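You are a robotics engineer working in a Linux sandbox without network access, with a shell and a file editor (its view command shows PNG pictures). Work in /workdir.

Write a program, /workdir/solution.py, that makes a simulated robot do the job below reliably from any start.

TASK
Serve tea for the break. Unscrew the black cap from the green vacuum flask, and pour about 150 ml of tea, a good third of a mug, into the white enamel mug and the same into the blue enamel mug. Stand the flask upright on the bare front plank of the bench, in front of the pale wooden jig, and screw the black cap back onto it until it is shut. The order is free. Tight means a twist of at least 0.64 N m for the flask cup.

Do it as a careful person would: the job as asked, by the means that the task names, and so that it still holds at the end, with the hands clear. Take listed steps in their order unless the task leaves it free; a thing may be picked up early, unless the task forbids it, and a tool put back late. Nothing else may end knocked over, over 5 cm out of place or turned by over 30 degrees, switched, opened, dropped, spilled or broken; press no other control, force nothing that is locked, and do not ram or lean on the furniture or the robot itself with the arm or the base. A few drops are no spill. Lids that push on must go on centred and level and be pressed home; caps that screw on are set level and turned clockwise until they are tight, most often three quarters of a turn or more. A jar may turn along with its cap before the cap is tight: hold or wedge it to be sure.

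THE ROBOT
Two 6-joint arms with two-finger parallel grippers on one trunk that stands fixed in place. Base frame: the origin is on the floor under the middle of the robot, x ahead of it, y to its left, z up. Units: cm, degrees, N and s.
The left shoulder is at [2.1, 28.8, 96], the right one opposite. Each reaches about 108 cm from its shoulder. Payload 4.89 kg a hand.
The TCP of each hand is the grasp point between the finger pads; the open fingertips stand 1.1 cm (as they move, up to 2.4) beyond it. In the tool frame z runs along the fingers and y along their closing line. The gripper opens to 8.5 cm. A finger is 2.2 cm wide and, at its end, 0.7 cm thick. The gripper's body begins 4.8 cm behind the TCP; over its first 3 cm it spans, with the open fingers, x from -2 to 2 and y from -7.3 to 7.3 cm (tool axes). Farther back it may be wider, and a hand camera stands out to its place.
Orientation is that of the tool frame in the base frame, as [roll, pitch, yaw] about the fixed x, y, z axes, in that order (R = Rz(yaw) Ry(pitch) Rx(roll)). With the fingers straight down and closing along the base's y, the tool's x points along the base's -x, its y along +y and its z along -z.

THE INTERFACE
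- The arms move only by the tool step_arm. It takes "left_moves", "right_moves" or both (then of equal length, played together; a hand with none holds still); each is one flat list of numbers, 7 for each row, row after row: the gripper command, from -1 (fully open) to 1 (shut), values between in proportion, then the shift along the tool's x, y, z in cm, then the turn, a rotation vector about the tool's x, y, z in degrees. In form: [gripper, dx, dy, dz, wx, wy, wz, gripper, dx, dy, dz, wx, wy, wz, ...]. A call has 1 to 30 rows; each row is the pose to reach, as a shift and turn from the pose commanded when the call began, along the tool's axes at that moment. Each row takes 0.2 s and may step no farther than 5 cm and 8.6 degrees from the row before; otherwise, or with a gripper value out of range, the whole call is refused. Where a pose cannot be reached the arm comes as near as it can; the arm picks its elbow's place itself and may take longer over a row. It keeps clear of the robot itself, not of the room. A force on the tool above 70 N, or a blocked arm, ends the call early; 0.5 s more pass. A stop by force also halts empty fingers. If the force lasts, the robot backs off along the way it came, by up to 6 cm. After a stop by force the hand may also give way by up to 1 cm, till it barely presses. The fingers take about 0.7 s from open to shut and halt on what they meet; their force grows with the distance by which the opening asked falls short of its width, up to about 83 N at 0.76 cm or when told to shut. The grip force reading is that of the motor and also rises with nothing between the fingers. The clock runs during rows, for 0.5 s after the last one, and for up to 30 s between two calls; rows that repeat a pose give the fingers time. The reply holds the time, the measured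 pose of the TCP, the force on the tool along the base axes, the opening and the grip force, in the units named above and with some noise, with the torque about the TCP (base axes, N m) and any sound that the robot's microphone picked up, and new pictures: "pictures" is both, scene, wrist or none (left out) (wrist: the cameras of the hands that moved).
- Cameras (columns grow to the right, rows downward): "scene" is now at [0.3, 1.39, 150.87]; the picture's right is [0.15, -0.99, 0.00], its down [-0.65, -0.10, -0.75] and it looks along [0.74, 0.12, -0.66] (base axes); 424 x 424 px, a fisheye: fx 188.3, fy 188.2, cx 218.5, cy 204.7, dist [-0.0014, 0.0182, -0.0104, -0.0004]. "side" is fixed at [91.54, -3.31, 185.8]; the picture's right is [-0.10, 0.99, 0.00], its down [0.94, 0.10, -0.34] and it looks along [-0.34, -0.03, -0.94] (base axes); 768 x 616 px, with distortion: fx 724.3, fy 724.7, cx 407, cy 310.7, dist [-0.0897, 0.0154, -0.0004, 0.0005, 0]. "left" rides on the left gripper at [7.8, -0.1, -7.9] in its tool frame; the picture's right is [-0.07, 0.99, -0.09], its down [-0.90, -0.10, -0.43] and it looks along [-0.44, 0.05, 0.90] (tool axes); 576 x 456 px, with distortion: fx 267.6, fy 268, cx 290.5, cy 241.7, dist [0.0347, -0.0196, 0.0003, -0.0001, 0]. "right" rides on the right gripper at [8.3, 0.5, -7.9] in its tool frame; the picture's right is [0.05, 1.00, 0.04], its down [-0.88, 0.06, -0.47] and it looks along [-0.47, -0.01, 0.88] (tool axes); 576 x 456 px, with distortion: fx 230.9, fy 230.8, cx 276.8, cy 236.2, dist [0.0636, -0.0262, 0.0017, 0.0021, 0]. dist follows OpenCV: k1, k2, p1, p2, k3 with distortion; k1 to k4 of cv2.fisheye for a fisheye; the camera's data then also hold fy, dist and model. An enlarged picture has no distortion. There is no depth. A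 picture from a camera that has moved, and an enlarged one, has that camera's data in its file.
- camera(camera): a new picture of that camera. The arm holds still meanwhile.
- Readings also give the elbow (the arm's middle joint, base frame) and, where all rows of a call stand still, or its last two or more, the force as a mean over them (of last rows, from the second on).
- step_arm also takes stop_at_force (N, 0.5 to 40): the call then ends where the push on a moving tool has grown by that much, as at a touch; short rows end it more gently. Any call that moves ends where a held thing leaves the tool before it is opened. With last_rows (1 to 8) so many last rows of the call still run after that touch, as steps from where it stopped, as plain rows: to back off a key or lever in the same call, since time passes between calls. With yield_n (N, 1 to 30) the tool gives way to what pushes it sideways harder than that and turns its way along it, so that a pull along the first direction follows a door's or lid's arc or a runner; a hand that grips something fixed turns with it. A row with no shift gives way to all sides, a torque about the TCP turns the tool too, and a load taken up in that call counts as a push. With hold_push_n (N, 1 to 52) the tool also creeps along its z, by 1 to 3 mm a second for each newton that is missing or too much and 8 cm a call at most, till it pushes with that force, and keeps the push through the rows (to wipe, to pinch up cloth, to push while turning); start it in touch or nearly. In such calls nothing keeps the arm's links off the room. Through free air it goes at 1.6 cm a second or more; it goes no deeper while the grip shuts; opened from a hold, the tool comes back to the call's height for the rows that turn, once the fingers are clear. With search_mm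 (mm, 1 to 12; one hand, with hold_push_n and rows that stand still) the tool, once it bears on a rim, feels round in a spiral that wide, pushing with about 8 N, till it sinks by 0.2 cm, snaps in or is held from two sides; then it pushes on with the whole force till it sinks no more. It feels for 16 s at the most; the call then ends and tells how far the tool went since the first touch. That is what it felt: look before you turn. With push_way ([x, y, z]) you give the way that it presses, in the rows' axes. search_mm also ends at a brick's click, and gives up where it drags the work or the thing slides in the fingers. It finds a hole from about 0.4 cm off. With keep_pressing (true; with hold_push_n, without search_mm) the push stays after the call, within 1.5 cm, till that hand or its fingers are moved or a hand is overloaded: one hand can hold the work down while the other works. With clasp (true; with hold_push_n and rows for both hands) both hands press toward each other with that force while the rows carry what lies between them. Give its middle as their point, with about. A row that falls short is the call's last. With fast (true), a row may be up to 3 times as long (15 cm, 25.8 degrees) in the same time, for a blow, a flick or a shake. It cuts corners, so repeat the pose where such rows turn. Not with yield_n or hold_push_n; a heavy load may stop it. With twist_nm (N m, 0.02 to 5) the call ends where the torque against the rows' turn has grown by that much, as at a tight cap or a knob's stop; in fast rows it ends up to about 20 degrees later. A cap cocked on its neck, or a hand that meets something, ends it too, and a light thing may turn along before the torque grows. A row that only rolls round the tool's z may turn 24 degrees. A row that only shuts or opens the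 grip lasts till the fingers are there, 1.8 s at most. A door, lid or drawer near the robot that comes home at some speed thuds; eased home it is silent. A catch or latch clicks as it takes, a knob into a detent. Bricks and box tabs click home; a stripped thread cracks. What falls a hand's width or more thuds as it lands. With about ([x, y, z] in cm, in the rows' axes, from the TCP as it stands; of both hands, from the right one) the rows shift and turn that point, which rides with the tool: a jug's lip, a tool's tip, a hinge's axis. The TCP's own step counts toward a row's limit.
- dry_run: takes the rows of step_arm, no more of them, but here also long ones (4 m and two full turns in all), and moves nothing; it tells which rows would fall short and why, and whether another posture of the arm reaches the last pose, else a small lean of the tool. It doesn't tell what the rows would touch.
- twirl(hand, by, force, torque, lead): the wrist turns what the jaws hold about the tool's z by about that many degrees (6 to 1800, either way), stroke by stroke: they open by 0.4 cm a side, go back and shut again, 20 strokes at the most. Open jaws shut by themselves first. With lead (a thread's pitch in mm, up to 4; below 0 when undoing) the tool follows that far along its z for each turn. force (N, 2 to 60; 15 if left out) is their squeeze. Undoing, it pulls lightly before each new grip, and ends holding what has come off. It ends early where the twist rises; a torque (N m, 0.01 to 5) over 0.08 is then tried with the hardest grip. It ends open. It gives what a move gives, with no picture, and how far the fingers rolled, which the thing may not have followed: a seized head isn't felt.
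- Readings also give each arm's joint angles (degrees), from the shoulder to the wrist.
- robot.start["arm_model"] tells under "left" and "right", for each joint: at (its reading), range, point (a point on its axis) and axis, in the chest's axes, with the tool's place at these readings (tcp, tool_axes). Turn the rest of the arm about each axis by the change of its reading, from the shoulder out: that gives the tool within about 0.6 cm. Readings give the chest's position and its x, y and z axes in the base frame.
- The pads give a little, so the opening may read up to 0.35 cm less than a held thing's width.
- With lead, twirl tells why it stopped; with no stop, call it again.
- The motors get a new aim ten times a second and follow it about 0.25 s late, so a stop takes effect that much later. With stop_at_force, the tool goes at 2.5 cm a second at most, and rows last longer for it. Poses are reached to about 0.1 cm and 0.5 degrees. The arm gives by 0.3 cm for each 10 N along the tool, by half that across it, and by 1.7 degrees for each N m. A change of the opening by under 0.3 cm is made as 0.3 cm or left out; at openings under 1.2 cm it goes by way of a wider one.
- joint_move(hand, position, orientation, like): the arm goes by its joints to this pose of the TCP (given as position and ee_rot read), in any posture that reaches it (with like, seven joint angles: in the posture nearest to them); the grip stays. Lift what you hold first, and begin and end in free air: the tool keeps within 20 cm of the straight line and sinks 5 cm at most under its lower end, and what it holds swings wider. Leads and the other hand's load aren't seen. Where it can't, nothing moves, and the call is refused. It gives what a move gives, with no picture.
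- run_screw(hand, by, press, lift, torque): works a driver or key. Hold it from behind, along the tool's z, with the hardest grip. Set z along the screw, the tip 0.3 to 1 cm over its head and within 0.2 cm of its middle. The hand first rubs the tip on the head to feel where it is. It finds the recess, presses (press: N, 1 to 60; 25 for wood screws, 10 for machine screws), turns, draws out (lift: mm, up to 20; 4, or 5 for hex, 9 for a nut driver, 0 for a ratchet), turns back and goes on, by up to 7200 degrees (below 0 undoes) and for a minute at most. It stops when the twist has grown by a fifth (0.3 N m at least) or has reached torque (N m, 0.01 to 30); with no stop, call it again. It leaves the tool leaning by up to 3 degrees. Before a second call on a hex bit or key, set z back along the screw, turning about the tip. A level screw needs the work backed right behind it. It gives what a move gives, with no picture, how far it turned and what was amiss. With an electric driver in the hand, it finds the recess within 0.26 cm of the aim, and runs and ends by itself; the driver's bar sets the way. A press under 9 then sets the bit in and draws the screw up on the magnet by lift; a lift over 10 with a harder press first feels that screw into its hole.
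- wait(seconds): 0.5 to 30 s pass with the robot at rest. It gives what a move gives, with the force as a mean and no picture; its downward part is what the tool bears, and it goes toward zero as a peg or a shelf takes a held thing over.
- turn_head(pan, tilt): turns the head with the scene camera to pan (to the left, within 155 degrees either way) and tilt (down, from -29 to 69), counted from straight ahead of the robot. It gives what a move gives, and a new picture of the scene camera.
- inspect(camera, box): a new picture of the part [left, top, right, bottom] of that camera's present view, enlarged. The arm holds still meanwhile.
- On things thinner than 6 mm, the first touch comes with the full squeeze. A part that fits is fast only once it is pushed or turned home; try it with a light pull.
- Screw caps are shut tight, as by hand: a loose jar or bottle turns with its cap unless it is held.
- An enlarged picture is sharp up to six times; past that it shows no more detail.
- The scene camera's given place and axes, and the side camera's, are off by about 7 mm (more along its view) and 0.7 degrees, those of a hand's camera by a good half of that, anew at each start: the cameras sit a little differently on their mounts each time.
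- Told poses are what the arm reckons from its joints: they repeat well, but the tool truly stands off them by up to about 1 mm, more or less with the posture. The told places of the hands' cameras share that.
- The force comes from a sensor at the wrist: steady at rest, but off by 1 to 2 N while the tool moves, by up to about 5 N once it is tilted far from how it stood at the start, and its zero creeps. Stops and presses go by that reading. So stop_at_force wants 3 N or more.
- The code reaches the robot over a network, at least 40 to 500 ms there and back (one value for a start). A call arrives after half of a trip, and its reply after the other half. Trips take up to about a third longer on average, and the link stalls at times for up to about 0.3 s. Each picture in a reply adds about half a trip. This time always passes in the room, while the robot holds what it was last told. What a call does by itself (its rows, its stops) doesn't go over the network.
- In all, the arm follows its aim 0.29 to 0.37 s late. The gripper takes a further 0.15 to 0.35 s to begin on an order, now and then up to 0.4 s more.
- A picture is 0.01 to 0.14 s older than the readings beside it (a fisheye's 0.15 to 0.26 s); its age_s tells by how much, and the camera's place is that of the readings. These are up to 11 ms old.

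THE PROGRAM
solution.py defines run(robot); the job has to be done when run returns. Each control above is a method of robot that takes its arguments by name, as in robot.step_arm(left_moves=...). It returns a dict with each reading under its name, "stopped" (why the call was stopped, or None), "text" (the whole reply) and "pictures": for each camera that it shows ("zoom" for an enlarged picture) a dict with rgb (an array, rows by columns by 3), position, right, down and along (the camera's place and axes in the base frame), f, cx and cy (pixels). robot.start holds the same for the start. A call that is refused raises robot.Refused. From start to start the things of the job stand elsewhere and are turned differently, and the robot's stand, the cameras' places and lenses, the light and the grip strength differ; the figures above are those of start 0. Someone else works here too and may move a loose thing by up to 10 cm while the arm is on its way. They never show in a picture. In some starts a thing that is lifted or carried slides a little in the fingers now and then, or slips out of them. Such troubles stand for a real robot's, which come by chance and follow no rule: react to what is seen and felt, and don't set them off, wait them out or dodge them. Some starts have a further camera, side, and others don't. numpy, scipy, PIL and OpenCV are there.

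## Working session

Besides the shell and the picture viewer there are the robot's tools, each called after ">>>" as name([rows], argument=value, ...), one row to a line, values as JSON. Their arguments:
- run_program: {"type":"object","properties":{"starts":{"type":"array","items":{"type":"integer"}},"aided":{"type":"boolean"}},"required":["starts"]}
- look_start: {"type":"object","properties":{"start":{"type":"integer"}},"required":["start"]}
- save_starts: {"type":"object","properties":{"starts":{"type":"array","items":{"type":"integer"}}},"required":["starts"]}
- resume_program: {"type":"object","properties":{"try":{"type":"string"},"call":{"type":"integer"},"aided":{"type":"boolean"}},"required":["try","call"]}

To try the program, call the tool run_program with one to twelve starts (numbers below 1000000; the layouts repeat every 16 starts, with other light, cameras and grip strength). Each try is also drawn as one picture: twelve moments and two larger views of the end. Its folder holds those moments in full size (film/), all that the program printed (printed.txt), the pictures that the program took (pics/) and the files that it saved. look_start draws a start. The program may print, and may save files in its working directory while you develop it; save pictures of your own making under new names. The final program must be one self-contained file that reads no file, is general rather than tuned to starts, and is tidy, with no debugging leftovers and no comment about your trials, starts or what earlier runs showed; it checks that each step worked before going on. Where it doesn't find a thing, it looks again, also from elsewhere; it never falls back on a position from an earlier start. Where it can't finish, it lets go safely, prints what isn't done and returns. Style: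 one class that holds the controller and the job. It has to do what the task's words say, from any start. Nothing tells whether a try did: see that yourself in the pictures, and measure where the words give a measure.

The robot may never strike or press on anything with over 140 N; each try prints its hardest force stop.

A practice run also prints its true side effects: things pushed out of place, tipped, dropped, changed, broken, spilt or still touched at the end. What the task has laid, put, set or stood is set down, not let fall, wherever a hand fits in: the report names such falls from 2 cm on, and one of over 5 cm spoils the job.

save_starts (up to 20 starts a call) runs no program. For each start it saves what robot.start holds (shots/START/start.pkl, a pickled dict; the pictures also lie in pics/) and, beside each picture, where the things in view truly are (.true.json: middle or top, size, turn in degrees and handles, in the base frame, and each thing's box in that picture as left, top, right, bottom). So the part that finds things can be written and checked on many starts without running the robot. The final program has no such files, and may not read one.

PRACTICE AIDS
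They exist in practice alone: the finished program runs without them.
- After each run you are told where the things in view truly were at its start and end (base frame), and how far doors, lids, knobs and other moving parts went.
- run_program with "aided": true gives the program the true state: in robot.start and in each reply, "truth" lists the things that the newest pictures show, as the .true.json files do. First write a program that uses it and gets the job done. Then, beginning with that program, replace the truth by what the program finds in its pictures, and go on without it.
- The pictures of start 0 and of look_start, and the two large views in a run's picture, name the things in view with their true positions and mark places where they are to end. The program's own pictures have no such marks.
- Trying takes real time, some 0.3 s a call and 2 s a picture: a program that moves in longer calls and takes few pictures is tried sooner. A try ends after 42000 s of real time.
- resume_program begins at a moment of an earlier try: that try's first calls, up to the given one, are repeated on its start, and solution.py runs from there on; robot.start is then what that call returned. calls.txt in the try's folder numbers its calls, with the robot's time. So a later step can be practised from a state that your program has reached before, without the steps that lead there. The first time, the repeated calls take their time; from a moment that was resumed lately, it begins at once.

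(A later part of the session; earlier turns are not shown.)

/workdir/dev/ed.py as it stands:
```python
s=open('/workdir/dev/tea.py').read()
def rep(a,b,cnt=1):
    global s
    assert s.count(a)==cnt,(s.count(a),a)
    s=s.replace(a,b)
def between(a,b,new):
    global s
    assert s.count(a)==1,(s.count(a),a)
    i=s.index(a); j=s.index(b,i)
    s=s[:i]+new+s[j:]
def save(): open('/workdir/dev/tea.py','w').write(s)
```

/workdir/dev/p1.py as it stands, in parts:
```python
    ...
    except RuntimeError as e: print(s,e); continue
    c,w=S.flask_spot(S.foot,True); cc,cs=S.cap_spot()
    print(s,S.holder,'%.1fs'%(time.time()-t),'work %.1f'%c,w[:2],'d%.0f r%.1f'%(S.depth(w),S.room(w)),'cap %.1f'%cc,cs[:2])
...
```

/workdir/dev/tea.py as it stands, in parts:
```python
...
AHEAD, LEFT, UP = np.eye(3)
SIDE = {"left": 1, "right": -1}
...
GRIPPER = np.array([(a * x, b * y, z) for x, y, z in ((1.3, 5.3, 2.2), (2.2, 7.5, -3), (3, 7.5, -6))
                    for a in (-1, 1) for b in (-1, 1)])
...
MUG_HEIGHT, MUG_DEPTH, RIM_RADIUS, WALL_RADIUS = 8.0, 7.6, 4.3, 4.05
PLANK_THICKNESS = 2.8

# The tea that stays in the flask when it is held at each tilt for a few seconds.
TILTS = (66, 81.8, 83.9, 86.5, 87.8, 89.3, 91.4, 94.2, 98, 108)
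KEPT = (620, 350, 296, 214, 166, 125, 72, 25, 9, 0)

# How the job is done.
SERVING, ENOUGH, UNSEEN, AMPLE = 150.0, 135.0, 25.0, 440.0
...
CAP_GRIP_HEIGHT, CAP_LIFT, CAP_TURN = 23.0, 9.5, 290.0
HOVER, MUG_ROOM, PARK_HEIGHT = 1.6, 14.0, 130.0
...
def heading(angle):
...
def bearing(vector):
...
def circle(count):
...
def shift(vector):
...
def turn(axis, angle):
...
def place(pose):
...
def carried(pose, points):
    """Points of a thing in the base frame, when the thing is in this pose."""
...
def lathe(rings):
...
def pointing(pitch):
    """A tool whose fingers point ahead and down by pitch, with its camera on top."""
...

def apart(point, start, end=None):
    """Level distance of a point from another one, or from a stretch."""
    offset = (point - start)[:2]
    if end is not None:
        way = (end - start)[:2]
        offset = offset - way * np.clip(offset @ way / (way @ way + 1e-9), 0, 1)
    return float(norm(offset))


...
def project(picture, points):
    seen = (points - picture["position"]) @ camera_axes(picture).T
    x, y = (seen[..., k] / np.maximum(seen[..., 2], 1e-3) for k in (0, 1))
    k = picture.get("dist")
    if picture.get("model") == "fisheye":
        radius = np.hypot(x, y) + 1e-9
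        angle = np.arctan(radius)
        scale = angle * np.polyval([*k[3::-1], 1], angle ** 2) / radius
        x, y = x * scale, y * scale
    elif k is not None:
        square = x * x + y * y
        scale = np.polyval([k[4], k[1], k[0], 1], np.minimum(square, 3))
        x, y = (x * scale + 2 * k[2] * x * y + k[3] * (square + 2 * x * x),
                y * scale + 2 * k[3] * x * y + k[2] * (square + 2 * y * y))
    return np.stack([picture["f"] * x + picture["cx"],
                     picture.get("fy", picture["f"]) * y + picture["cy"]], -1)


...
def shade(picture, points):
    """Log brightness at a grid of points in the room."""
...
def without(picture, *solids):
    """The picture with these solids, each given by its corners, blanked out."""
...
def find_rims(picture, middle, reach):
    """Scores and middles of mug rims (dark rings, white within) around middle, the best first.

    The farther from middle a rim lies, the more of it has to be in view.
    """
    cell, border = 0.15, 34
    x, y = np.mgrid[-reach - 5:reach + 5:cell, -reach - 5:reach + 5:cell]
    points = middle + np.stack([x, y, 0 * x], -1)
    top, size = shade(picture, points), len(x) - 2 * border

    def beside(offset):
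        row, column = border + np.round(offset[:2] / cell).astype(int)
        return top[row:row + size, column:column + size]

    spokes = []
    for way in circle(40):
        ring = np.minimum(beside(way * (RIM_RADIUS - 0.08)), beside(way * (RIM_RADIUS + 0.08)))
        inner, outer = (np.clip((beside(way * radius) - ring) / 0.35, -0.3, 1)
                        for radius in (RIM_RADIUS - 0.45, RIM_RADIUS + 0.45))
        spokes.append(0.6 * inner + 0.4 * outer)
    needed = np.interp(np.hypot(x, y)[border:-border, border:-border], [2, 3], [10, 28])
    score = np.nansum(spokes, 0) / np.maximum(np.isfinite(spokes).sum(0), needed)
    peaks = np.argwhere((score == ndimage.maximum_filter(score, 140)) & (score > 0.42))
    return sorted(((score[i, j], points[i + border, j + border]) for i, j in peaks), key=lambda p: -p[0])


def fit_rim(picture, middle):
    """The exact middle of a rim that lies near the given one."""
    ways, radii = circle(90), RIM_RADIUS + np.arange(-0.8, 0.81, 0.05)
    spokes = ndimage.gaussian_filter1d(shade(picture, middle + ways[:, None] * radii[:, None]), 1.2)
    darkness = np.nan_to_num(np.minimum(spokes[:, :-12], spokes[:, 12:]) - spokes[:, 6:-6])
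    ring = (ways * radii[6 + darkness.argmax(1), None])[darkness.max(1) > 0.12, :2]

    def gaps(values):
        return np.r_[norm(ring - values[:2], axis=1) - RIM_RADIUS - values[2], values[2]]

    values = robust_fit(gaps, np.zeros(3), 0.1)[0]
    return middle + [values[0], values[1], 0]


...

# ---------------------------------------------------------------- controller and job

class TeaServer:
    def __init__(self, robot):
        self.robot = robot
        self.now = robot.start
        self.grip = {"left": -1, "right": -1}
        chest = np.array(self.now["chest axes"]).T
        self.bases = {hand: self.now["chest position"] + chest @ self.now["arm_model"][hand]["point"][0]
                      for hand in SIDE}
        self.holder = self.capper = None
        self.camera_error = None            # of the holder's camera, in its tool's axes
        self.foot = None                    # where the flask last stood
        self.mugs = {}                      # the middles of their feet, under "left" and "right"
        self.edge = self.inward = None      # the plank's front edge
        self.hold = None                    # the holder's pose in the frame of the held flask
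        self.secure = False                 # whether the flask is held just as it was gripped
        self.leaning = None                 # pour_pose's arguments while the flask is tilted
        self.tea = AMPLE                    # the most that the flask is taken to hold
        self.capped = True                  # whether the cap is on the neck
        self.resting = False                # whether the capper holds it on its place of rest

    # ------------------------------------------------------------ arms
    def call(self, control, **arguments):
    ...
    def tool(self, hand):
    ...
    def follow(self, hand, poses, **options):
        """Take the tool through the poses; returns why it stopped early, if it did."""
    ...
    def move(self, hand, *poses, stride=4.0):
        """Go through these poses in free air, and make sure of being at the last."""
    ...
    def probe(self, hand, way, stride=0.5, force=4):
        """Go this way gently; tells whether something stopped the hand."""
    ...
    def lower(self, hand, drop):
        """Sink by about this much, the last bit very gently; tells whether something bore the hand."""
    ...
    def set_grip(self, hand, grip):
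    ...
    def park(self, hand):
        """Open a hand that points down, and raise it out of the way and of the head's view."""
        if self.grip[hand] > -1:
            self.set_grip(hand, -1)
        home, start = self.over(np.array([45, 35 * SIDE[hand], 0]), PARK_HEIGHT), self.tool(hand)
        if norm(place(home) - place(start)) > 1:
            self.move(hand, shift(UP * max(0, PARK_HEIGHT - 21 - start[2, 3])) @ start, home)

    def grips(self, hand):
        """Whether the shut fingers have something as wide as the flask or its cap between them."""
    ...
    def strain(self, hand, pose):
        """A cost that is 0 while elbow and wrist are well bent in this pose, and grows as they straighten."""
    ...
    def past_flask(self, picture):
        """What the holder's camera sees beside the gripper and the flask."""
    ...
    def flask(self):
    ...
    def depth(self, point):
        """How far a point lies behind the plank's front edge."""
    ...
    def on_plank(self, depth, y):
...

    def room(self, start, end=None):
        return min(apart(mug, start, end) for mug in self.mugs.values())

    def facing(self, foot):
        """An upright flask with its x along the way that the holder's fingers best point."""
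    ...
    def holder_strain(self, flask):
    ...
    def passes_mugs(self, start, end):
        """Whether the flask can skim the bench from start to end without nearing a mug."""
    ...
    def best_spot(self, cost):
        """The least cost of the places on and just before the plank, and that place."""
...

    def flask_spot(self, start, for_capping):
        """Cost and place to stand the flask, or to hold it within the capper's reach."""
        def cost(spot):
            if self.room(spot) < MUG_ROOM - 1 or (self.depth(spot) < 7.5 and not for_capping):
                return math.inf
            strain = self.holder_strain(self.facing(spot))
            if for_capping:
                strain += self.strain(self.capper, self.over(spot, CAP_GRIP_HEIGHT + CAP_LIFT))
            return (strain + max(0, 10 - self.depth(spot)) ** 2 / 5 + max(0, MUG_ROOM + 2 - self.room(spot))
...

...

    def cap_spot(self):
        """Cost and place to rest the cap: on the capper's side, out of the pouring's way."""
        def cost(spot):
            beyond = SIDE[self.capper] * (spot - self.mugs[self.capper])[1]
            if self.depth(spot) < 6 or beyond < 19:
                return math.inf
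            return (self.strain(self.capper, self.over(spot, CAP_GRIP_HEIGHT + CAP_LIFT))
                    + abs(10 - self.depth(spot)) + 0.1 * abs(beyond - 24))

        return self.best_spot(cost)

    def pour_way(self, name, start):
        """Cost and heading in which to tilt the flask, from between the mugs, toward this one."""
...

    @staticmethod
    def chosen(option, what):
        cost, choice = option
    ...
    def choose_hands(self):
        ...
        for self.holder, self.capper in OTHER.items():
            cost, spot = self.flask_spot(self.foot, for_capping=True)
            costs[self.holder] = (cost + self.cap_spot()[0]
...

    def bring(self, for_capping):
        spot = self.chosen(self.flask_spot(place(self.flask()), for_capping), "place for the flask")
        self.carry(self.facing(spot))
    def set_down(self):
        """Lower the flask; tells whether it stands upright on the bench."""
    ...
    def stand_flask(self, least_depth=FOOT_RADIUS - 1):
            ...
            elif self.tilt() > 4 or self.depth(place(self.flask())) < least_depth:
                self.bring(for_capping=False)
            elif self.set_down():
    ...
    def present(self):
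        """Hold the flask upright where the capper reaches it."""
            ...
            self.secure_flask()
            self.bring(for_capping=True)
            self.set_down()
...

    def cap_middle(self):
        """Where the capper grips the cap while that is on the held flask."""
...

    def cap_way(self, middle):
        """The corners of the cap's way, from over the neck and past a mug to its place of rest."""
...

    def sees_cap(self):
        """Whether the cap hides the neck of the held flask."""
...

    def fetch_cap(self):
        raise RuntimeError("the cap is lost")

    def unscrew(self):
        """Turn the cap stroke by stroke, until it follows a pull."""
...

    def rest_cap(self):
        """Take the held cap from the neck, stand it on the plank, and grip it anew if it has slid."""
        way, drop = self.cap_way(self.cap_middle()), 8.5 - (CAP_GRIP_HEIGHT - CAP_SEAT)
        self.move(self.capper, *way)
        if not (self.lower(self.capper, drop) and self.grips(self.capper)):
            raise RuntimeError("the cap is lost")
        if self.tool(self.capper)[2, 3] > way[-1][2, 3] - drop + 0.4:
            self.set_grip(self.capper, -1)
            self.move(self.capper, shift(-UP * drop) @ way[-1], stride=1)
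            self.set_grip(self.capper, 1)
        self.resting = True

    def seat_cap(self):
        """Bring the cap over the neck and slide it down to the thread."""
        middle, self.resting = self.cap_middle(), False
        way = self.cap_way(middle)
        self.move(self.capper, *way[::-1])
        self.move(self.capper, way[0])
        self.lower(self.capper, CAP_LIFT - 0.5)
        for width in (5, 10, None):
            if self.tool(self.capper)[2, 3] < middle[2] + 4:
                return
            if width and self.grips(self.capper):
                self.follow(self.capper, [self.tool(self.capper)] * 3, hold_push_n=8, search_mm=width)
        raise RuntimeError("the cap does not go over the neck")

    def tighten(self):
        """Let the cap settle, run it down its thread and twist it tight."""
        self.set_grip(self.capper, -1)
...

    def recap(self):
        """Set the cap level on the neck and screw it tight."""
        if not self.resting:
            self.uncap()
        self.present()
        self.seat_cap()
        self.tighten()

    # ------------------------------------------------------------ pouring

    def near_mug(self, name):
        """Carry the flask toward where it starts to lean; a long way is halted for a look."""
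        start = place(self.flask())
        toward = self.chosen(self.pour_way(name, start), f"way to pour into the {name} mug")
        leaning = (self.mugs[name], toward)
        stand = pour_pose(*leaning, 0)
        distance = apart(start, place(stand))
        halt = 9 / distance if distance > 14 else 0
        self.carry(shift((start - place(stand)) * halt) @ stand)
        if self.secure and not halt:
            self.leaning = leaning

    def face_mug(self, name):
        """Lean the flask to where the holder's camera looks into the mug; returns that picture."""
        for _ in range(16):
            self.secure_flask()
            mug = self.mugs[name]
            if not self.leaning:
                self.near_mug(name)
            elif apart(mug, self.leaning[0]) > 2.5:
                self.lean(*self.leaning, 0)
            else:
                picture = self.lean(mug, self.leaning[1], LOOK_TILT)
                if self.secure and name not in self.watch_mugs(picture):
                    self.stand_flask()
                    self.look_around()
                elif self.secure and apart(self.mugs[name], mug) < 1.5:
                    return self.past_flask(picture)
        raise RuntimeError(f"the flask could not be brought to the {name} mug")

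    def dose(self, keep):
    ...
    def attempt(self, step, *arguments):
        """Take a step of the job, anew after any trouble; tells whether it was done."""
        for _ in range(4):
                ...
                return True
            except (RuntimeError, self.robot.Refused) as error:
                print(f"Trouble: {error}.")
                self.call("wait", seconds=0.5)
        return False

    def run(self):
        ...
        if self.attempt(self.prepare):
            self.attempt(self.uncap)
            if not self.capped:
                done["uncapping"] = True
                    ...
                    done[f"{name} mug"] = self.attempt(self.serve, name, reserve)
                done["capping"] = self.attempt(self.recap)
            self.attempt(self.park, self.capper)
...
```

View /workdir/dev/m1.png

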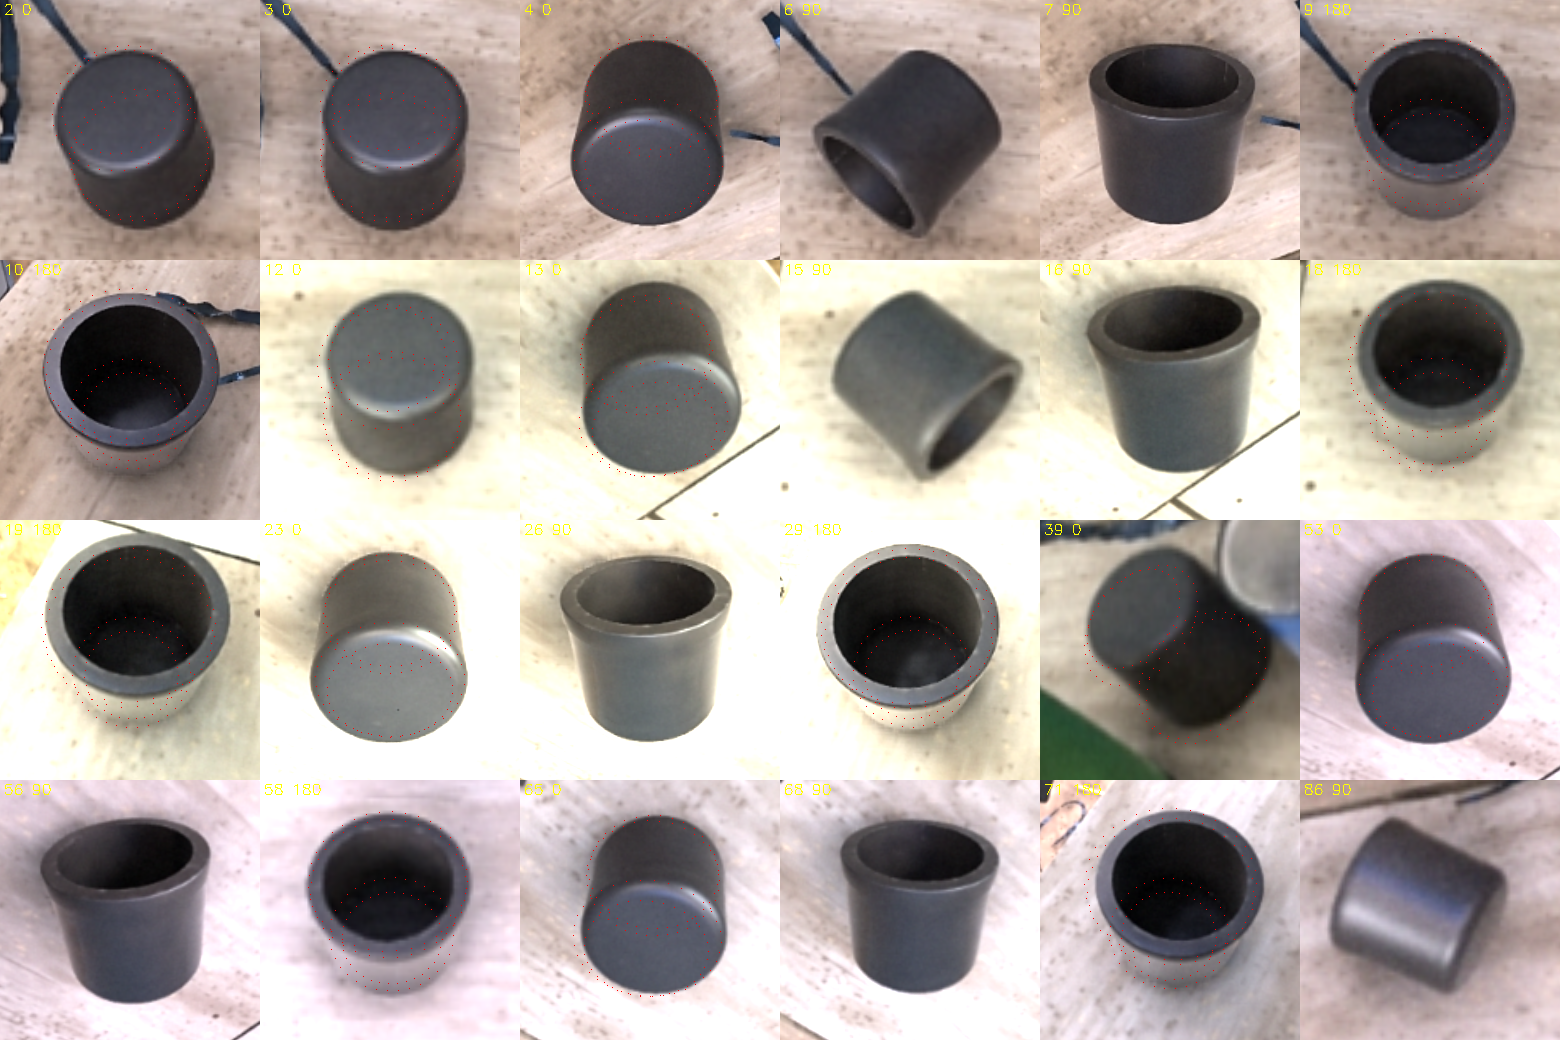

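```bash
cd /workdir/dev; cat > capv.py <<'E'
from tea import *
LOOSE_CAP = [(-3.3, 3.6), (2.8, 3.25), (3.3, 2.8)]

def spokes(picture, points):
    """For each point, 40 ways out from it across the line of sight."""
    sights = points - picture["position"]
    across = np.cross(sights, picture["down"])
    axes = np.stack([across, np.cross(sights, across)], -2)
    return circle(40)[:, :2] @ (axes / norm(axes, axis=-1, keepdims=True))


def darker(picture, inner, outer, step):
    """For each row of points, the share of them that are darker than their partners by step."""
    return np.nan_to_num(np.clip((shade(picture, outer) - shade(picture, inner)) / step, -0.3, 1)).mean(1)


def fit_cap(picture, middle):
    """Score and pose of a loose cap that stands or lies near middle."""
    ways, sight = spokes(picture, middle), middle - picture["position"]
    grid = np.mgrid[-2:2.1:0.25, -2:2.1:0.25, 0:1].reshape(3, -1, 1).T.swapaxes(0,1) + middle
    lying = [shift(UP * 0.3) @ turn(UP, angle) @ turn(LEFT, 90) for angle in range(0, 360, 8)]
    fits = []
    for pose, rings in ((np.eye(4),LOOSE_CAP), (turn(LEFT,180),LOOSE_CAP[:1]), *((p,LOOSE_CAP) for p in lying)):
        points = carried(pose, lathe(rings))
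        sides = ConvexHull(points @ ways[[0, 10]].T / (1 + points @ sight / (sight @ sight))[:, None]).equations
        outline = ways / (circle(40)[:, :2] @ sides[:, :2].T / -sides[:, 2]).max(1)[:, None]
        scores = darker(picture, grid + 0.95 * outline, grid + 1.05 * outline, STEP)
        fits.append((scores.max(), shift(grid[scores.argmax(), 0]) @ pose))
    score, pose = max(fits, key=lambda fit: fit[0])
    hollow, rim, out = (carried(fits[1][1], lathe([(-3.3, radius)]))[None] for radius in (2.5, 3.2,5))
    d=darker(picture, hollow, rim, 0.5)[0]; d2=np.nanmedian(shade(picture,out)-shade(picture,hollow))
    return score, pose, np.array([fits[0][0],fits[1][0],max(f[0] for f in fits[2:]),d,d2])
STEP=0.4

def find_cap(picture, spots):
    """Score and pose of the cap, which lies with its middle near one of the spots."""
    ways = spokes(picture, spots)
    scores = sum(darker(picture, spots[:, None] + radius * ways, spots[:, None] + 5.2 * ways, 0.8) for radius in (1.5, 3.2))
    fits = []
    for _ in range(2):
        middle = spots[scores.argmax()]
        fits.append((*fit_cap(picture, middle),scores.max()))
        scores[norm(spots - middle, axis=1) < 3] = 0
    return max(fits, key=lambda fit: fit[0])
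E
cat > k2.py <<'E'
from capv import *
import pickle,time,sys
from multiprocessing import Pool
np.set_printoptions(precision=1,suppress=True,linewidth=200)
D=pickle.load(open('caps.pkl','rb'))
def job(i):
    d=D[i]; S=TeaServer.__new__(TeaServer); vars(S).update(d['st']); S.now=d['now']; t=time.process_time()
    pic=without(S.past_flask(d['pic']),carried(d['T'],GRIPPER))
    spots=np.array([S.on_plank(dp,y)+UP*3.3 for dp in range(0,38) for y in np.arange(-45,46)+d['T'][1,3]])
    spots=np.array([s for s in spots if S.room(s)>6.5])
    sc,pose,v,s1=find_cap(pic,spots); t=time.process_time()-t
    c=d['c']; tilt=math.degrees(math.acos(np.clip(pose[2,2],-1,1)))
    sc2=find_cap(pic,spots[norm(spots-place(pose),axis=1)>9])[0]
    s=place(pose)-pic['position']; el=math.degrees(math.atan2(-s[2],norm(s[:2])))
    return f"{i} el{el:.0f} {(v*100).astype(int)} o{sc2:.2f} {tilt:.0f}/{c and c['tilt']} az{bearing(pose[:3,2]):.0f} {c and norm(place(pose)-c['centre']).round(1)}"
if __name__=='__main__':
    with Pool(2) as p: print('\n'.join(p.map(job,[i for i in range(len(D)) if D[i]['tag'][:4]!='shot'])))
E
time python3 k2.py
```

```text
0 el61 [ 52  56  55  62 127] o0.48 180/180 az0 1.1
1 el59 [ 50  44  48  40 118] o0.46 0/180 az0 3.4
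2 el63 [ 98  41  78 -14  64] o0.48 0/0 az0 0.2
3 el63 [96 42 76  3 75] o0.42 0/0 az0 0.5
5 el55 [63 32 92 21 82] o0.33 90/90 az-40 0.3
6 el63 [53 42 97 16 96] o0.41 90/90 az-40 0.5
8 el63 [ 61  62  68  88 129] o0.32 90/180 az128 0.5
9 el63 [ 60  61  66  75 139] o0.44 90/180 az160 0.5
11 el67 [83 55 74 -2 71] o0.59 0/0 az0 0.5
12 el63 [67 48 64 16 71] o0.47 0/0 az0 0.6
14 el66 [50 41 83  2 77] o0.39 90/90 az48 0.8
15 el63 [45 40 76  8 74] o0.45 90/90 az48 0.8
17 el61 [ 56  84  65  55 137] o0.35 180/180 az0 1.3
18 el62 [ 47  59  52  44 146] o0.41 180/180 az0 1.1
20 el56 [ 80  36  85 -15  50] o0.32 90/None az136 None
21 el67 [ 85  51  71 -20  67] o0.40 0/0 az0 0.2
22 el64 [67 24 49 17 63] o0.40 0/0 az0 0.2
24 el55 [63 37 88 23 74] o0.36 90/90 az40 0.7
25 el64 [42 34 76 13 76] o0.37 90/90 az40 0.1
27 el54 [ 60  84  63  50 144] o0.35 180/180 az0 1.0
28 el63 [ 35  51  43  20 151] o0.40 180/180 az0 0.9
30 el65 [ 93  44  75 -18  55] o0.54 0/0 az0 0.7
31 el62 [80 41 75 15 70] o0.51 0/0 az0 0.6
33 el55 [85 36 89 27 79] o0.35 90/90 az-40 0.7
34 el62 [57 44 86 14 85] o0.46 90/90 az-40 0.9
36 el62 [ 62  69  58  78 125] o0.44 180/180 az0 1.1
37 el61 [ 47  57  51  45 133] o0.43 180/180 az0 1.5
39 el44 [98 37 98 -6 72] o0.44 0/0 az0 1.0
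40 el35 [20  3 35  8 10] o0.47 90/0 az-88 40.1
41 el51 [30 26 47 19 97] o0.47 90/0 az64 28.6
42 el62 [94 41 77 12 76] o0.28 0/0 az0 0.2
43 el64 [81 46 60 26 72] o0.32 0/0 az0 0.3
45 el66 [56 51 87  4 72] o0.40 90/90 az40 0.3
46 el64 [61 41 76 24 75] o0.34 90/90 az40 0.4
48 el59 [ 73  59  72  79 120] o0.34 0/180 az0 0.7
49 el64 [ 54  59  49  81 141] o0.34 180/180 az0 0.4
51 el66 [89 50 74 -9 77] o0.41 0/0 az0 0.4
52 el64 [81 49 66 18 73] o0.32 0/0 az0 0.2
54 el57 [55 30 89 14 72] o0.33 90/90 az40 0.4
55 el64 [52 37 82 13 78] o0.32 90/90 az40 0.1
57 el63 [ 69  72  66  67 151] o0.36 180/180 az0 0.3
58 el65 [ 47  61  49  77 165] o0.31 180/180 az0 0.5
60 el67 [ 56  72  61  49 131] o0.32 180/180 az0 0.5
61 el55 [ 74  77  72  69 136] o0.33 180/180 az0 0.5
62 el63 [ 51  56  53  37 156] o0.40 180/180 az0 0.4
63 el66 [98 44 78  4 77] o0.58 0/0 az0 0.9
64 el63 [98 50 69 22 78] o0.30 0/0 az0 0.7
66 el59 [87 61 98 40 92] o0.46 90/90 az32 0.9
67 el63 [60 40 87 15 83] o0.31 90/90 az32 0.7
69 el62 [ 66  66  68  83 132] o0.45 90/180 az-24 0.9
70 el63 [ 56  65  51  83 151] o0.33 180/180 az0 0.5
72 el57 [ 70  54  67  62 121] o0.46 0/180 az0 1.0
73 el71 [ 54  56  51  67 176] o0.49 180/180 az0 0.7
74 el62 [ 60  57  56  43 134] o0.44 0/180 az0 1.2
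75 el56 [97 39 92 -1 58] o0.50 0/0 az0 0.1
76 el63 [97 18 69 38 61] o0.31 0/0 az0 0.1
78 el67 [61 43 92 20 82] o0.37 90/90 az32 0.2
79 el63 [57 40 88 19 80] o0.29 90/90 az32 0.1
81 el61 [ 67  71  67  63 124] o0.46 180/180 az0 0.7
82 el63 [ 59  71  60  82 134] o0.33 180/180 az0 0.2
84 el57 [20 17 37  3 57] o0.35 90/90 az-128 0.4
85 el44 [87 37 94  7 80] o0.44 90/90 az-128 0.2
86 el63 [ 39  34  80 -18  35] o0.40 90/90 az-128 0.4/workdir/dev/capv.py:31: RuntimeWarning: All-NaN slice encountered
  d=darker(picture, hollow, rim, 0.5)[0]; d2=np.nanmedian(shade(picture,out)-shade(picture,hollow))
/workdir/dev/capv.py:31: RuntimeWarning: All-NaN slice encountered
  d=darker(picture, hollow, rim, 0.5)[0]; d2=np.nanmedian(shade(picture,out)-shade(picture,hollow))

real	0m53.367s
user	1m43.624s
sys	0m1.530s
```

```bash
cd /workdir/dev; python3 - <<'E'
s=open('capv.py').read()
s=s.replace("(turn(LEFT,180),LOOSE_CAP[:1])","(turn(LEFT,180),[(-3.3,2.85)])").replace("0.95 * outline","0.93 * outline").replace("1.05 * outline","1.07 * outline").replace("STEP=0.4","STEP=0.45")
s=s.replace("; d2=np.nanmedian(shade(picture,out)-shade(picture,hollow))","").replace(",d,d2])","])")
open('capv.py','w').write(s)
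s=open('k2.py').read()
s=s.replace("sc2=find_cap(pic,spots[norm(spots-place(pose),axis=1)>9])[0]","sc2,p2,_,b2=find_cap(pic,spots[norm(spots-place(pose),axis=1)>9])").replace("o{sc2:.2f}","b{s1:.1f} o{sc2:.2f},{b2:.1f}{project(pic,place(p2)).astype(int) if sc2>0.55 else ''}")
open('k2.py','w').write(s)
E
time python3 k2.py 2>/dev/null
```

```text
0 el62 [56 75 57] b1.4 o0.48,0.9 180/180 az0 0.6
1 el64 [46 66 46] b1.2 o0.50,1.0 180/180 az0 0.7
2 el63 [99 38 87] b1.6 o0.37,0.7 0/0 az0 0.2
3 el63 [97 42 88] b1.6 o0.46,0.6 0/0 az0 0.5
5 el55 [71 23 93] b1.8 o0.35,0.6 90/90 az-40 0.3
6 el63 [62 37 97] b1.9 o0.32,0.6 90/90 az-40 0.5
8 el63 [70 91 73] b1.1 o0.34,0.5 180/180 az0 0.4
9 el64 [72 92 72] b1.7 o0.35,0.6 180/180 az0 0.6
11 el67 [92 40 86] b1.7 o0.58,1.0[112 294] 0/0 az0 0.5
12 el63 [75 32 73] b1.4 o0.51,1.2 0/0 az0 0.6
14 el66 [58 27 87] b1.5 o0.43,0.9 90/90 az48 0.8
15 el63 [50 31 80] b1.4 o0.48,1.1 90/90 az48 0.6
17 el62 [63 84 69] b1.5 o0.38,0.9 180/180 az0 0.8
18 el63 [46 73 52] b1.3 o0.44,1.1 180/180 az0 0.7
20 el56 [88 30 90] b1.3 o0.34,0.6 90/None az136 None
21 el67 [95 36 83] b1.5 o0.41,0.6 0/0 az0 0.2
22 el64 [78 23 56] b0.6 o0.41,0.6 0/0 az0 0.2
24 el55 [77 35 93] b1.8 o0.37,0.4 90/90 az40 0.7
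25 el64 [47 30 79] b1.3 o0.41,0.6 90/90 az40 0.1
27 el55 [72 88 75] b1.6 o0.40,0.4 180/180 az0 0.4
28 el64 [42 71 49] b1.2 o0.39,0.6 180/180 az0 0.3
30 el65 [96 36 84] b1.4 o0.57,0.7[465 270] 0/0 az0 0.7
31 el62 [87 25 80] b1.3 o0.52,0.7 0/0 az0 0.4
33 el55 [89 41 94] b1.7 o0.38,0.7 90/90 az-40 0.7
34 el62 [63 38 93] b1.7 o0.46,0.7 90/90 az-40 0.6
36 el63 [64 80 63] b1.4 o0.47,0.8 180/180 az0 0.7
37 el62 [54 72 53] b1.4 o0.44,0.8 180/180 az0 0.7
39 el44 [99  2 99] b1.8 o0.47,0.5 0/0 az0 1.0
40 el35 [23  7 40] b0.8 o0.47,0.6 90/0 az104 41.0
41 el51 [34 23 51] b1.1 o0.48,0.9 90/0 az64 28.9
42 el62 [96 39 85] b1.8 o0.30,0.4 0/0 az0 0.5
43 el64 [86 27 67] b1.4 o0.34,0.5 0/0 az0 0.5
45 el66 [61 32 92] b1.7 o0.43,0.7 90/90 az40 0.3
46 el64 [66 32 82] b1.5 o0.35,0.5 90/90 az40 0.5
48 el59 [70 78 72] b1.3 o0.35,0.6 180/180 az0 0.2
49 el63 [57 74 55] b1.4 o0.36,0.5 180/180 az0 0.2
51 el66 [95 36 85] b1.8 o0.45,0.8 0/0 az0 0.3
52 el64 [82 29 72] b1.5 o0.35,0.6 0/0 az0 0.5
54 el57 [63 27 91] b1.6 o0.33,0.8 90/90 az40 0.4
55 el64 [55 29 84] b1.5 o0.34,0.5 90/90 az40 0.3
57 el64 [72 92 73] b1.7 o0.41,0.6 180/180 az0 0.3
58 el64 [53 80 56] b1.4 o0.32,0.4 180/180 az0 0.3
60 el68 [61 86 72] b1.9 o0.36,0.7 180/180 az0 0.6
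61 el56 [80 82 78] b1.8 o0.34,0.7 180/180 az0 0.2
62 el64 [48 75 55] b1.4 o0.41,0.5 180/180 az0 0.1
63 el66 [99 42 86] b1.9 o0.61,1.0[ 80 276] 0/0 az0 0.9
64 el63 [96 41 74] b1.5 o0.31,0.5 0/0 az0 0.7
66 el59 [93 41 99] b1.9 o0.47,1.0 90/90 az32 0.9
67 el63 [64 35 87] b1.6 o0.34,0.5 90/90 az32 0.7
69 el63 [75 87 75] b1.8 o0.49,1.0 180/180 az0 0.3
70 el63 [59 83 58] b1.5 o0.37,0.6 180/180 az0 0.6
72 el57 [72 80 75] b1.6 o0.54,1.1 180/180 az0 0.3
73 el71 [59 66 56] b1.3 o0.50,1.4 180/180 az0 0.7
74 el63 [60 82 63] b1.5 o0.50,1.1 180/180 az0 0.7
75 el56 [98 36 98] b1.8 o0.54,0.8 0/0 az0 0.1
76 el63 [98 35 85] b0.7 o0.35,0.6 0/0 az0 0.1
78 el66 [66 38 97] b1.8 o0.38,0.6 90/90 az32 0.3
79 el63 [64 36 93] b1.7 o0.31,0.6 90/90 az32 0.1
81 el62 [70 86 73] b1.5 o0.48,0.5 180/180 az0 0.2
82 el63 [67 80 68] b1.6 o0.36,0.5 180/180 az0 0.2
84 el57 [22 16 41] b0.8 o0.37,0.6 90/90 az-128 0.4
85 el45 [95  3 96] b1.6 o0.45,0.9 90/90 az-128 0.2
86 el63 [45 26 80] b1.0 o0.44,0.6 90/90 az-128 0.4
real	0m52.782s
user	1m42.130s
sys	0m1.694s
```

```bash
cd /workdir/dev; cp tea.py tea_v5.py; python3 - <<'E'
from ed import *
rep('''PLANK_THICKNESS = 2.8
''','''PLANK_THICKNESS = 2.8

# The loose cap and the hollow of its mouth, as rings about its middle.
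CAP_HALF = 3.3
LOOSE_CAP = [(-CAP_HALF, 3.6), (2.8, 3.25), (CAP_HALF, 2.8)]
CAP_MOUTH = [(-CAP_HALF, 2.85)]
''')
rep('''def apart(point, start, end=None):''','''def over(point, height, angle=180, pitch=90):
    """A tool at this height over a point, pointing down by pitch, with its camera toward angle."""
    return shift(point + UP * height) @ turn(UP, angle) @ pointing(pitch)


def around(point, reach, step):
    """A level grid of points about this one."""
    steps = np.arange(-reach, reach + step / 2, step)
    return point + [(x, y, 0) for x in steps for y in steps]


def apart(point, start, end=None):''')
between('''    @staticmethod
    def over(point''','''    def cap_middle''','')
import ed
ed.s=ed.s.replace('self.over(','over(')
rep('''# ---------------------------------------------------------------- controller and job
''','''def spokes(picture, points):
    """For each point, 40 ways out from it across the line of sight."""
    sights = points - picture["position"]
    across = np.cross(sights, picture["down"])
    axes = np.stack([across, np.cross(sights, across)], -2)
    return circle(40)[:, :2] @ (axes / norm(axes, axis=-1, keepdims=True))


def contrast(picture, middles, inner, outer, step):
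    """For each middle, the share of its inner points that are darker by step than its outer ones."""
    jumps = shade(picture, middles[:, None] + outer) - shade(picture, middles[:, None] + inner)
    return np.nan_to_num(np.clip(jumps / step, -0.3, 1)).mean(1)


def fit_cap(picture, middle):
    """Score and pose of a loose cap that stands on either end, or lies, near middle."""
    ways, sight, middles = spokes(picture, middle), middle - picture["position"], around(middle, 2, 0.25)
    shapes = [(np.eye(4), LOOSE_CAP), (turn(LEFT, 180), CAP_MOUTH)]
    shapes += [(shift(UP * 0.3) @ turn(heading(angle), 90), LOOSE_CAP) for angle in range(0, 360, 8)]
    fits = []
    for pose, rings in shapes:
        points = carried(pose, lathe(rings))
        seen = points @ ways[[0, 10]].T / (1 + points @ sight / (sight @ sight))[:, None]
        sides = ConvexHull(seen).equations
        outline = ways / (circle(40)[:, :2] @ sides[:, :2].T / -sides[:, 2]).max(1)[:, None]
        scores = contrast(picture, middles, 0.93 * outline, 1.07 * outline, 0.45)
        fits.append((scores.max(), shift(middles[scores.argmax()]) @ pose))
    return max(fits, key=lambda fit: fit[0])


def find_cap(picture, spots):
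    """Score and pose of the dark patch that is most like the cap, at one of these spots."""
    ways = spokes(picture, spots)
    darkness = sum(contrast(picture, spots, radius * ways, 5.2 * ways, 0.8) for radius in (1.5, 3.2))
    best = spots[darkness.argmax()]
    second = spots[(darkness * (norm(spots - best, axis=1) > 3)).argmax()]
    return max(fit_cap(picture, best), fit_cap(picture, second), key=lambda fit: fit[0])


# ---------------------------------------------------------------- controller and job
''')
rep('''    spokes = []
    for way in circle(40):''','''    votes = []
    for way in circle(40):''')
rep("spokes.append(0.6","votes.append(0.6")
rep("np.nansum(spokes, 0) / np.maximum(np.isfinite(spokes).sum(0), needed)","np.nansum(votes, 0) / np.maximum(np.isfinite(votes).sum(0), needed)")
rep("    spokes = ndimage.gaussian_filter1d(shade","    rays = ndimage.gaussian_filter1d(shade")
rep("np.minimum(spokes[:, :-12], spokes[:, 12:]) - spokes[:, 6:-6]","np.minimum(rays[:, :-12], rays[:, 12:]) - rays[:, 6:-6]")

between('''    def flask_spot(self''','''    def cap_spot''','''    def flask_spot(self, start, purpose):
        """Cost and place to bring the flask to; purpose gives what a place costs for the next step."""
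        def cost(spot):
            if self.room(spot) < MUG_ROOM - 1:
                return math.inf
            return (purpose(spot) + self.holder_strain(self.facing(spot))
                    + max(0, 10 - self.depth(spot)) ** 2 / 5 + max(0, MUG_ROOM + 2 - self.room(spot))
                    + 0.05 * apart(spot, start) + (0 if self.passes_mugs(start, spot) else 20))

        return self.best_spot(cost)

    def for_standing(self, spot):
        return 0 if self.depth(spot) > 7.5 else math.inf

    def for_capping(self, spot):
        if self.outward(spot) > -3:
            return math.inf
        return self.strain(self.capper, over(spot, CAP_GRIP_HEIGHT + CAP_LIFT))

''')
between('''    def cap_spot(self''','''    def pour_way''','''    def cap_spot(self):
        """Cost and place to rest the cap: on the capper's side, out of the pouring's way."""
        def cost(spot):
            if self.depth(spot) < 6 or self.outward(spot) < 21:
                return math.inf
            return (self.strain(self.capper, over(spot, 16)) + abs(13 - self.depth(spot))
                    + 0.1 * abs(self.outward(spot) - 24))

        return self.best_spot(cost)

''')
rep('''    def room(self, start, end=None):''','''    def outward(self, point):
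        """How far a point lies beyond the mugs, on the capper's side."""
        return SIDE[self.capper] * (point - self.mugs[self.capper])[1]

    def room(self, start, end=None):''')
rep("self.flask_spot(self.foot, for_capping=True)","self.flask_spot(self.foot, self.for_capping)")
rep('''    def bring(self, for_capping):
        spot = self.chosen(self.flask_spot(place(self.flask()), for_capping)''','''    def bring(self, purpose):
        spot = self.chosen(self.flask_spot(place(self.flask()), purpose)''')
rep("self.bring(for_capping=False)","self.bring(self.for_standing)")
rep("self.bring(for_capping=True)","self.bring(self.for_capping)")
rep('''        self.resting = False                # whether the capper holds it on its place of rest
''','''        self.rest = None                    # the cap's place on the plank during the pouring
        self.resting = False                # whether the capper holds it there
''')
between('''    def cap_way(self''','''    def sees_cap''','''    def cap_way(self):
        """The corners of the cap's way, from over the neck and past a mug to over its place of rest."""
        middle = self.cap_middle()
        way = heading(bearing(self.rest - middle))
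        corners = ((middle, CAP_LIFT), (middle + 11 * way, CAP_LIFT), (self.rest - 3 * way, 16),
                   (self.rest, CAP_HALF + 5))
        return [over(point, height, CAP_TURN) for point, height in corners]

    def uncap(self):
        """Get the cap, from the flask or from where it has dropped, and rest it on the plank."""
        self.park(self.capper)
        self.present()
        self.rest = self.chosen(self.cap_spot(), "place for the cap")
        self.capped = self.capped or self.sees_cap()
        if self.capped:
            self.unscrew()
            self.rest_cap()
        else:
            self.fetch_cap()
        self.resting = True

''')
between('''    def fetch_cap(self''','''    def unscrew''','')
between('''    def rest_cap(self''','''    def tighten''','''    def rest_cap(self):
        """Take the held cap from the neck, stand it on the plank, and grip it anew if it has slid."""
        self.move(self.capper, *self.cap_way())
        self.lower(self.capper, 5.2)
        slid = self.tool(self.capper)[2, 3] - self.rest[2] - CAP_HALF
        if slid > 0.3:
            self.set_grip(self.capper, -1)
            if not self.probe(self.capper, -UP * slid, force=8):
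                self.set_grip(self.capper, 1)
        if not self.grips(self.capper):
            raise RuntimeError("the cap has slipped out of the fingers")

    def seat_cap(self):
        """Bring the cap over the neck and slide it down to the thread; tells whether it got there."""
        way = self.cap_way()
        self.move(self.capper, *way[::-1])
        self.move(self.capper, way[0])
        self.lower(self.capper, CAP_LIFT - 0.5)
        for width in (5, 10, None):
            if not self.grips(self.capper):
                raise RuntimeError("the cap has slipped out of the fingers")
            if self.tool(self.capper)[2, 3] < self.cap_middle()[2] + 4:
                return True
            if width:
                self.follow(self.capper, [self.tool(self.capper)] * 3, hold_push_n=8, search_mm=width)
        return False

''')
between('''    def recap(self''','''    # ------------------------------------------------------------ pouring''','''    def recap(self):
        """Set the cap level on the neck and screw it tight."""
        if not (self.resting and self.grips(self.capper)):
            self.uncap()
        self.present()
        self.resting = False
        if not self.seat_cap():
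            self.rest_cap()
            raise RuntimeError("the cap does not go over the neck")
        self.tighten()

    # ------------------------------------------------------------ a dropped cap

    def arm_heading(self, point):
        """The heading of the capper's arm over a point; its wrist cannot turn the camera past it."""
        return bearing(point - self.bases[self.capper]) + 9 * SIDE[self.capper]

    def make_way(self, point):
        """Move the flask, if it stands near this point or near the capper's way to it."""
        start, base = place(self.flask()), self.bases[self.capper]
        if apart(start, point, base) < 19:
            self.bring(lambda spot: 4 * max(0, 23 - apart(spot, point, base))
                       + 10 * max(0, 10 - apart(point, start, spot)))
            self.set_down()

    def peer_at(self, point, reach):
        """Look down on a point with the capper's camera; score and pose of a cap within reach of it."""
        views = [over(point, 0, self.arm_heading(point) + 180, pitch) @ shift(-UP * 32 / heading(pitch)[1])
                 for pitch in range(90, 141, 10)]
        self.move(self.capper, min(views, key=lambda view: self.strain(self.capper, view)))
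        picture = self.robot.camera(camera=self.capper)["pictures"][self.capper]
        picture = without(self.past_flask(picture), carried(self.tool(self.capper), GRIPPER))
        spots = [spot for spot in around(point, reach, 1) if self.room(spot) > 6.5]
        return find_cap(picture, np.array(spots))

    def spot_cap(self):
        """Search the bench for the cap, and at last behind the flask; returns the cap's pose."""
        for offset in (0, 24, 48, -24, None):
            y = self.flask()[1, 3] if offset is None else self.rest[1] + offset * SIDE[self.holder]
            point = self.on_plank(18, y) + UP * CAP_HALF
            if offset is None:
                self.make_way(point)
            for reach, needed in ((18, 0.62), (4, 0.68)):
                score, cap = self.peer_at(point, reach)
                if score < needed:
                    break
                point = place(cap)
                self.make_way(point)
            else:
                return cap
        raise LookupError("the cap is nowhere on the bench")

    def cap_grasp(self, cap):
        """Cost, and grip height, angle and pitch with which to pick up the loose cap."""
        middle, axis = place(cap), cap[:3, 2]

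        def option(angle, pitch):
            by_its_ends = abs(heading(angle + 90) @ axis) > 0.5
            grasp = over(middle, 2.2 * by_its_ends, angle, pitch)
            room = min(self.room(point) + max(0, point[2] - self.rest[2] - MUG_HEIGHT)
                       for point in carried(grasp, GRIPPER))
            return (self.strain(self.capper, grasp) + (90 - pitch) / 10 + 5 * by_its_ends
                    + max(0, 8 - room) ** 2 + abs(angle - 200) / 200, (2.2 * by_its_ends, angle, pitch))

        angles = bearing(axis) + np.arange(-270, 541, 15 if abs(axis[2]) > 0.5 else 90)
        return min(option(angle, pitch) for angle in angles for pitch in (90, 70, 50)
                   if 12 < angle - self.arm_heading(middle) < 348)

    def pick_cap(self, grasp):
        """Go for the cap, a little to the side if a finger meets it; tells whether it is gripped."""
        for aside in (0, 0.8, -0.8):
            self.move(self.capper, grasp @ shift([0, aside, -10]))
            if not self.probe(self.capper, grasp[:3, 2] * 10, force=8):
                self.set_grip(self.capper, 1)
                break
        return self.grips(self.capper)

    def put_cap(self, start, end):
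        """Set the cap on its place of rest; start and end are the hand's height, angle and pitch."""
        source, goal = place(self.tool(self.capper)), self.rest + UP * (CAP_HALF + end[0])
        lift = 2.5 if self.room(source, goal) > MUG_ROOM else MUG_HEIGHT + 2
        corners = zip(np.linspace(source, goal, 4), np.linspace(start[1:], end[1:], 4))
        self.move(self.capper, *(over(point, lift, *turned) for point, turned in corners), stride=3)
        self.lower(self.capper, lift)

    def fetch_cap(self):
        """Bring the cap to its place of rest, tip it over till it stands on its mouth, and grip it."""
        away = self.arm_heading(self.rest) + 180 - 150 * SIDE[self.capper]
        for _ in range(8):
            cap = self.spot_cap()
            middle, axis = place(cap), cap[:3, 2]
            if axis[2] < 0.5 and apart(middle, self.rest) < 6 and abs(heading(away + 90) @ axis) < 0.2:
                start, end = (0, away, 32), (1.5, away, 100)
            else:
                start = height, angle, pitch = self.chosen(self.cap_grasp(cap), "grip on the cap")
                if pitch < 90:
                    angle += self.arm_heading(self.rest) - self.arm_heading(middle)
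                elif abs(axis[2]) < 0.5:
                    angle = (angle + away - bearing(-axis)) % 360
                else:
                    angle = CAP_TURN - 90
                end = (height, angle, pitch)
            if self.pick_cap(over(middle, *start)):
                self.put_cap(start, end)
                if axis[2] > 0.5 and end[2] == 90 and self.grips(self.capper):
                    # A second grip across the first one centres the cap in the hand.
                    self.set_grip(self.capper, -1)
                    self.move(self.capper, over(self.rest, CAP_HALF, CAP_TURN))
                    self.set_grip(self.capper, 1)
                    return
            self.set_grip(self.capper, -1)
            self.move(self.capper, self.tool(self.capper) @ shift(-UP * 10), stride=2)
        raise LookupError("no grip on the cap holds")

''')
rep('''            except (RuntimeError, self.robot.Refused) as error:
                print(f"Trouble: {error}.")
                self.call("wait", seconds=0.5)
''','''            except (RuntimeError, LookupError, self.robot.Refused) as error:
                print(f"Trouble: {error}.")
                self.call("wait", seconds=0.5)
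                if isinstance(error, LookupError) or "passed its limit" in str(error):
                    break
''')
rep('''"""Take a step of the job, anew after any trouble; tells whether it was done."""''','''"""Take a step of the job, anew after any trouble but a vain search or a knock; tells if it was done."""''')
rep('''            self.attempt(self.uncap)
            if not self.capped:''','''            if not self.attempt(self.uncap):
                self.attempt(self.park, self.capper)
            if not self.capped:''')
rep('''done["capping"] = self.attempt(self.recap)''','''done["capping"] = self.resting and self.attempt(self.recap)''')
save()
E
python3 -c "import tea"; python3 - <<'E'
s=open('/workdir/dev/p1.py').read().replace("S.flask_spot(S.foot,True)","S.flask_spot(S.foot,S.for_capping)").replace("S.over(","over(")
open('/workdir/dev/p1.py','w').write(s)
E
python3 p1.py 2>&1 | grep -v "^ " | cut -c1-120; python3 p2.py | cut -c1-130
```

```text
[[ 0.  0.  0.]
0 left 0.7s work 0.3 [79.4 -8. ] d12 r19.0 cap 0.0 [ 81.3 -58. ]
1 left 0.7s work 15.5 [68.9 10. ] d2 r14.0 cap 0.0 [ 80.6 -26. ]
2 left 0.8s work 5.1 [78.9 -6. ] d6 r15.8 cap 0.0 [ 83.4 -42. ]
3 left 0.8s work 0.6 [77.5 -4. ] d9 r17.7 cap 0.0 [ 81.5 -44. ]
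4 right 0.8s work 6.6 [79.2  8. ] d5 r16.4 cap 0.0 [91.5 48. ]
5 left 0.7s work 0.2 [ 81.1 -12. ] d12 r16.6 cap 0.0 [ 86.3 -52. ]
6 right 0.8s work 8.7 [79.  6.] d4 r16.2 cap 0.0 [88.6 44. ]
7 left 0.8s work 3.0 [ 80.4 -10. ] d8 r15.8 cap 0.1 [ 88.4 -44. ]
8 right 0.8s work 11.6 [81.3 12. ] d4 r13.1 cap 0.0 [91.7 40. ]
9 right 0.7s work 8.2 [75.1  0. ] d4 r16.0 cap 0.0 [88.4 40. ]
10 right 0.7s work 4.1 [81. 10.] d8 r13.3 cap 0.1 [84.1 46. ]
11 right 0.8s work 19.3 [75.1  0. ] d1 r14.1 cap 0.1 [90. 32.]
12 left 0.7s work 4.1 [75.5  0. ] d6 r16.3 cap 0.0 [ 81.8 -40. ]
13 left 0.8s work 4.2 [77.2 -4. ] d6 r16.9 cap 0.0 [ 89.2 -44. ]
14 right 0.8s work 0.7 [75.7  0. ] d9 r16.1 cap 0.1 [78.5 36. ]
15 left 0.8s work 0.5 [ 79.9 -10. ] d10 r16.2 cap 0.1 [ 81.6 -48. ]
[[ 0.  0.  0.]
 [ 0.  0.  0.]
 [ 0.  0. -0.]] [180. -85.   0.]
0 right [ 81.3 -58. ] 13 a-52 90:0 [  71  120   90 -150] 100:0 [  62  106   85 -152] 60:0 [  90  162  107 -149] 32:0 [  94  201  1
1 right [ 80.6 -26. ] 13 a-28 90:0 [  73  122   90 -150] 100:0 [  65  108   85 -152] 60:0 [  92  163  107 -149] 32:0 [  95  203  1
2 right [ 83.4 -42. ] 13 a-40 90:0 [  70  119   90 -150] 100:0 [  61  105   85 -152] 60:0 [  89  161  107 -149] 32:0 [  93  200  1
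3 right [ 81.5 -44. ] 13 a-42 90:0 [  75  121   90 -150] 100:0 [  66  107   85 -152] 60:0 [  93  163  107 -149] 32:0 [  97  203  1
4 left [91.5 48. ] 13 a44 90:0 [  46  107   90 -149] 100:0 [  31   89   85 -151] 60:0 [  71  150  107 -148] 32:0 [  76  189  123 -
5 right [ 86.3 -52. ] 13 a-47 90:0 [  61  115   90 -150] 100:0 [  51  101   85 -151] 60:0 [  82  158  107 -148] 32:0 [  86  197  1
6 left [88.6 44. ] 13 a41 90:0 [  56  113   90 -149] 100:0 [  45   97   85 -151] 60:0 [  78  155  107 -148] 32:0 [  82  194  123 -
7 right [ 88.4 -44. ] 13 a-41 90:0 [  57  112   90 -149] 100:0 [  45   97   85 -151] 60:0 [  78  155  107 -148] 32:0 [  83  194  1
8 left [91.7 40. ] 13 a39 90:0 [  46  108   90 -149] 100:0 [  31   91   85 -151] 60:0 [  71  152  107 -148] 32:0 [  76  190  123 -
9 left [88.4 40. ] 13 a39 90:0 [  57  112   90 -149] 100:0 [  45   97   85 -151] 60:0 [  79  155  107 -148] 32:0 [  83  194  123 -
10 left [84.1 46. ] 13 a43 90:0 [  69  119   90 -150] 100:0 [  59  105   85 -152] 60:0 [  88  161  107 -148] 32:0 [  91  200  123 
11 left [90. 32.] 13 a33 90:0 [  50  109   90 -149] 100:0 [  37   93   85 -151] 60:0 [  74  153  107 -148] 32:0 [  78  191  123 -1
12 right [ 81.8 -40. ] 13 a-39 90:0 [  74  122   90 -150] 100:0 [  66  107   85 -152] 60:0 [  92  163  107 -149] 32:0 [  96  203  
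13 right [ 89.2 -44. ] 13 a-41 90:0 [  54  111   90 -149] 100:0 [  42   95   85 -151] 60:0 [  77  154  107 -148] 32:0 [  81  193  
14 left [78.5 36. ] 13 a35 90:0 [  81  125   90 -151] 100:0 [  73  111   85 -153] 60:0 [  98  167  107 -149] 32:0 [ 101  207  123 
15 right [ 81.6 -48. ] 13 a-45 90:0 [  74  122   90 -150] 100:0 [  66  108   85 -152] 60:0 [  92  163  107 -149] 32:0 [  96  203  
```

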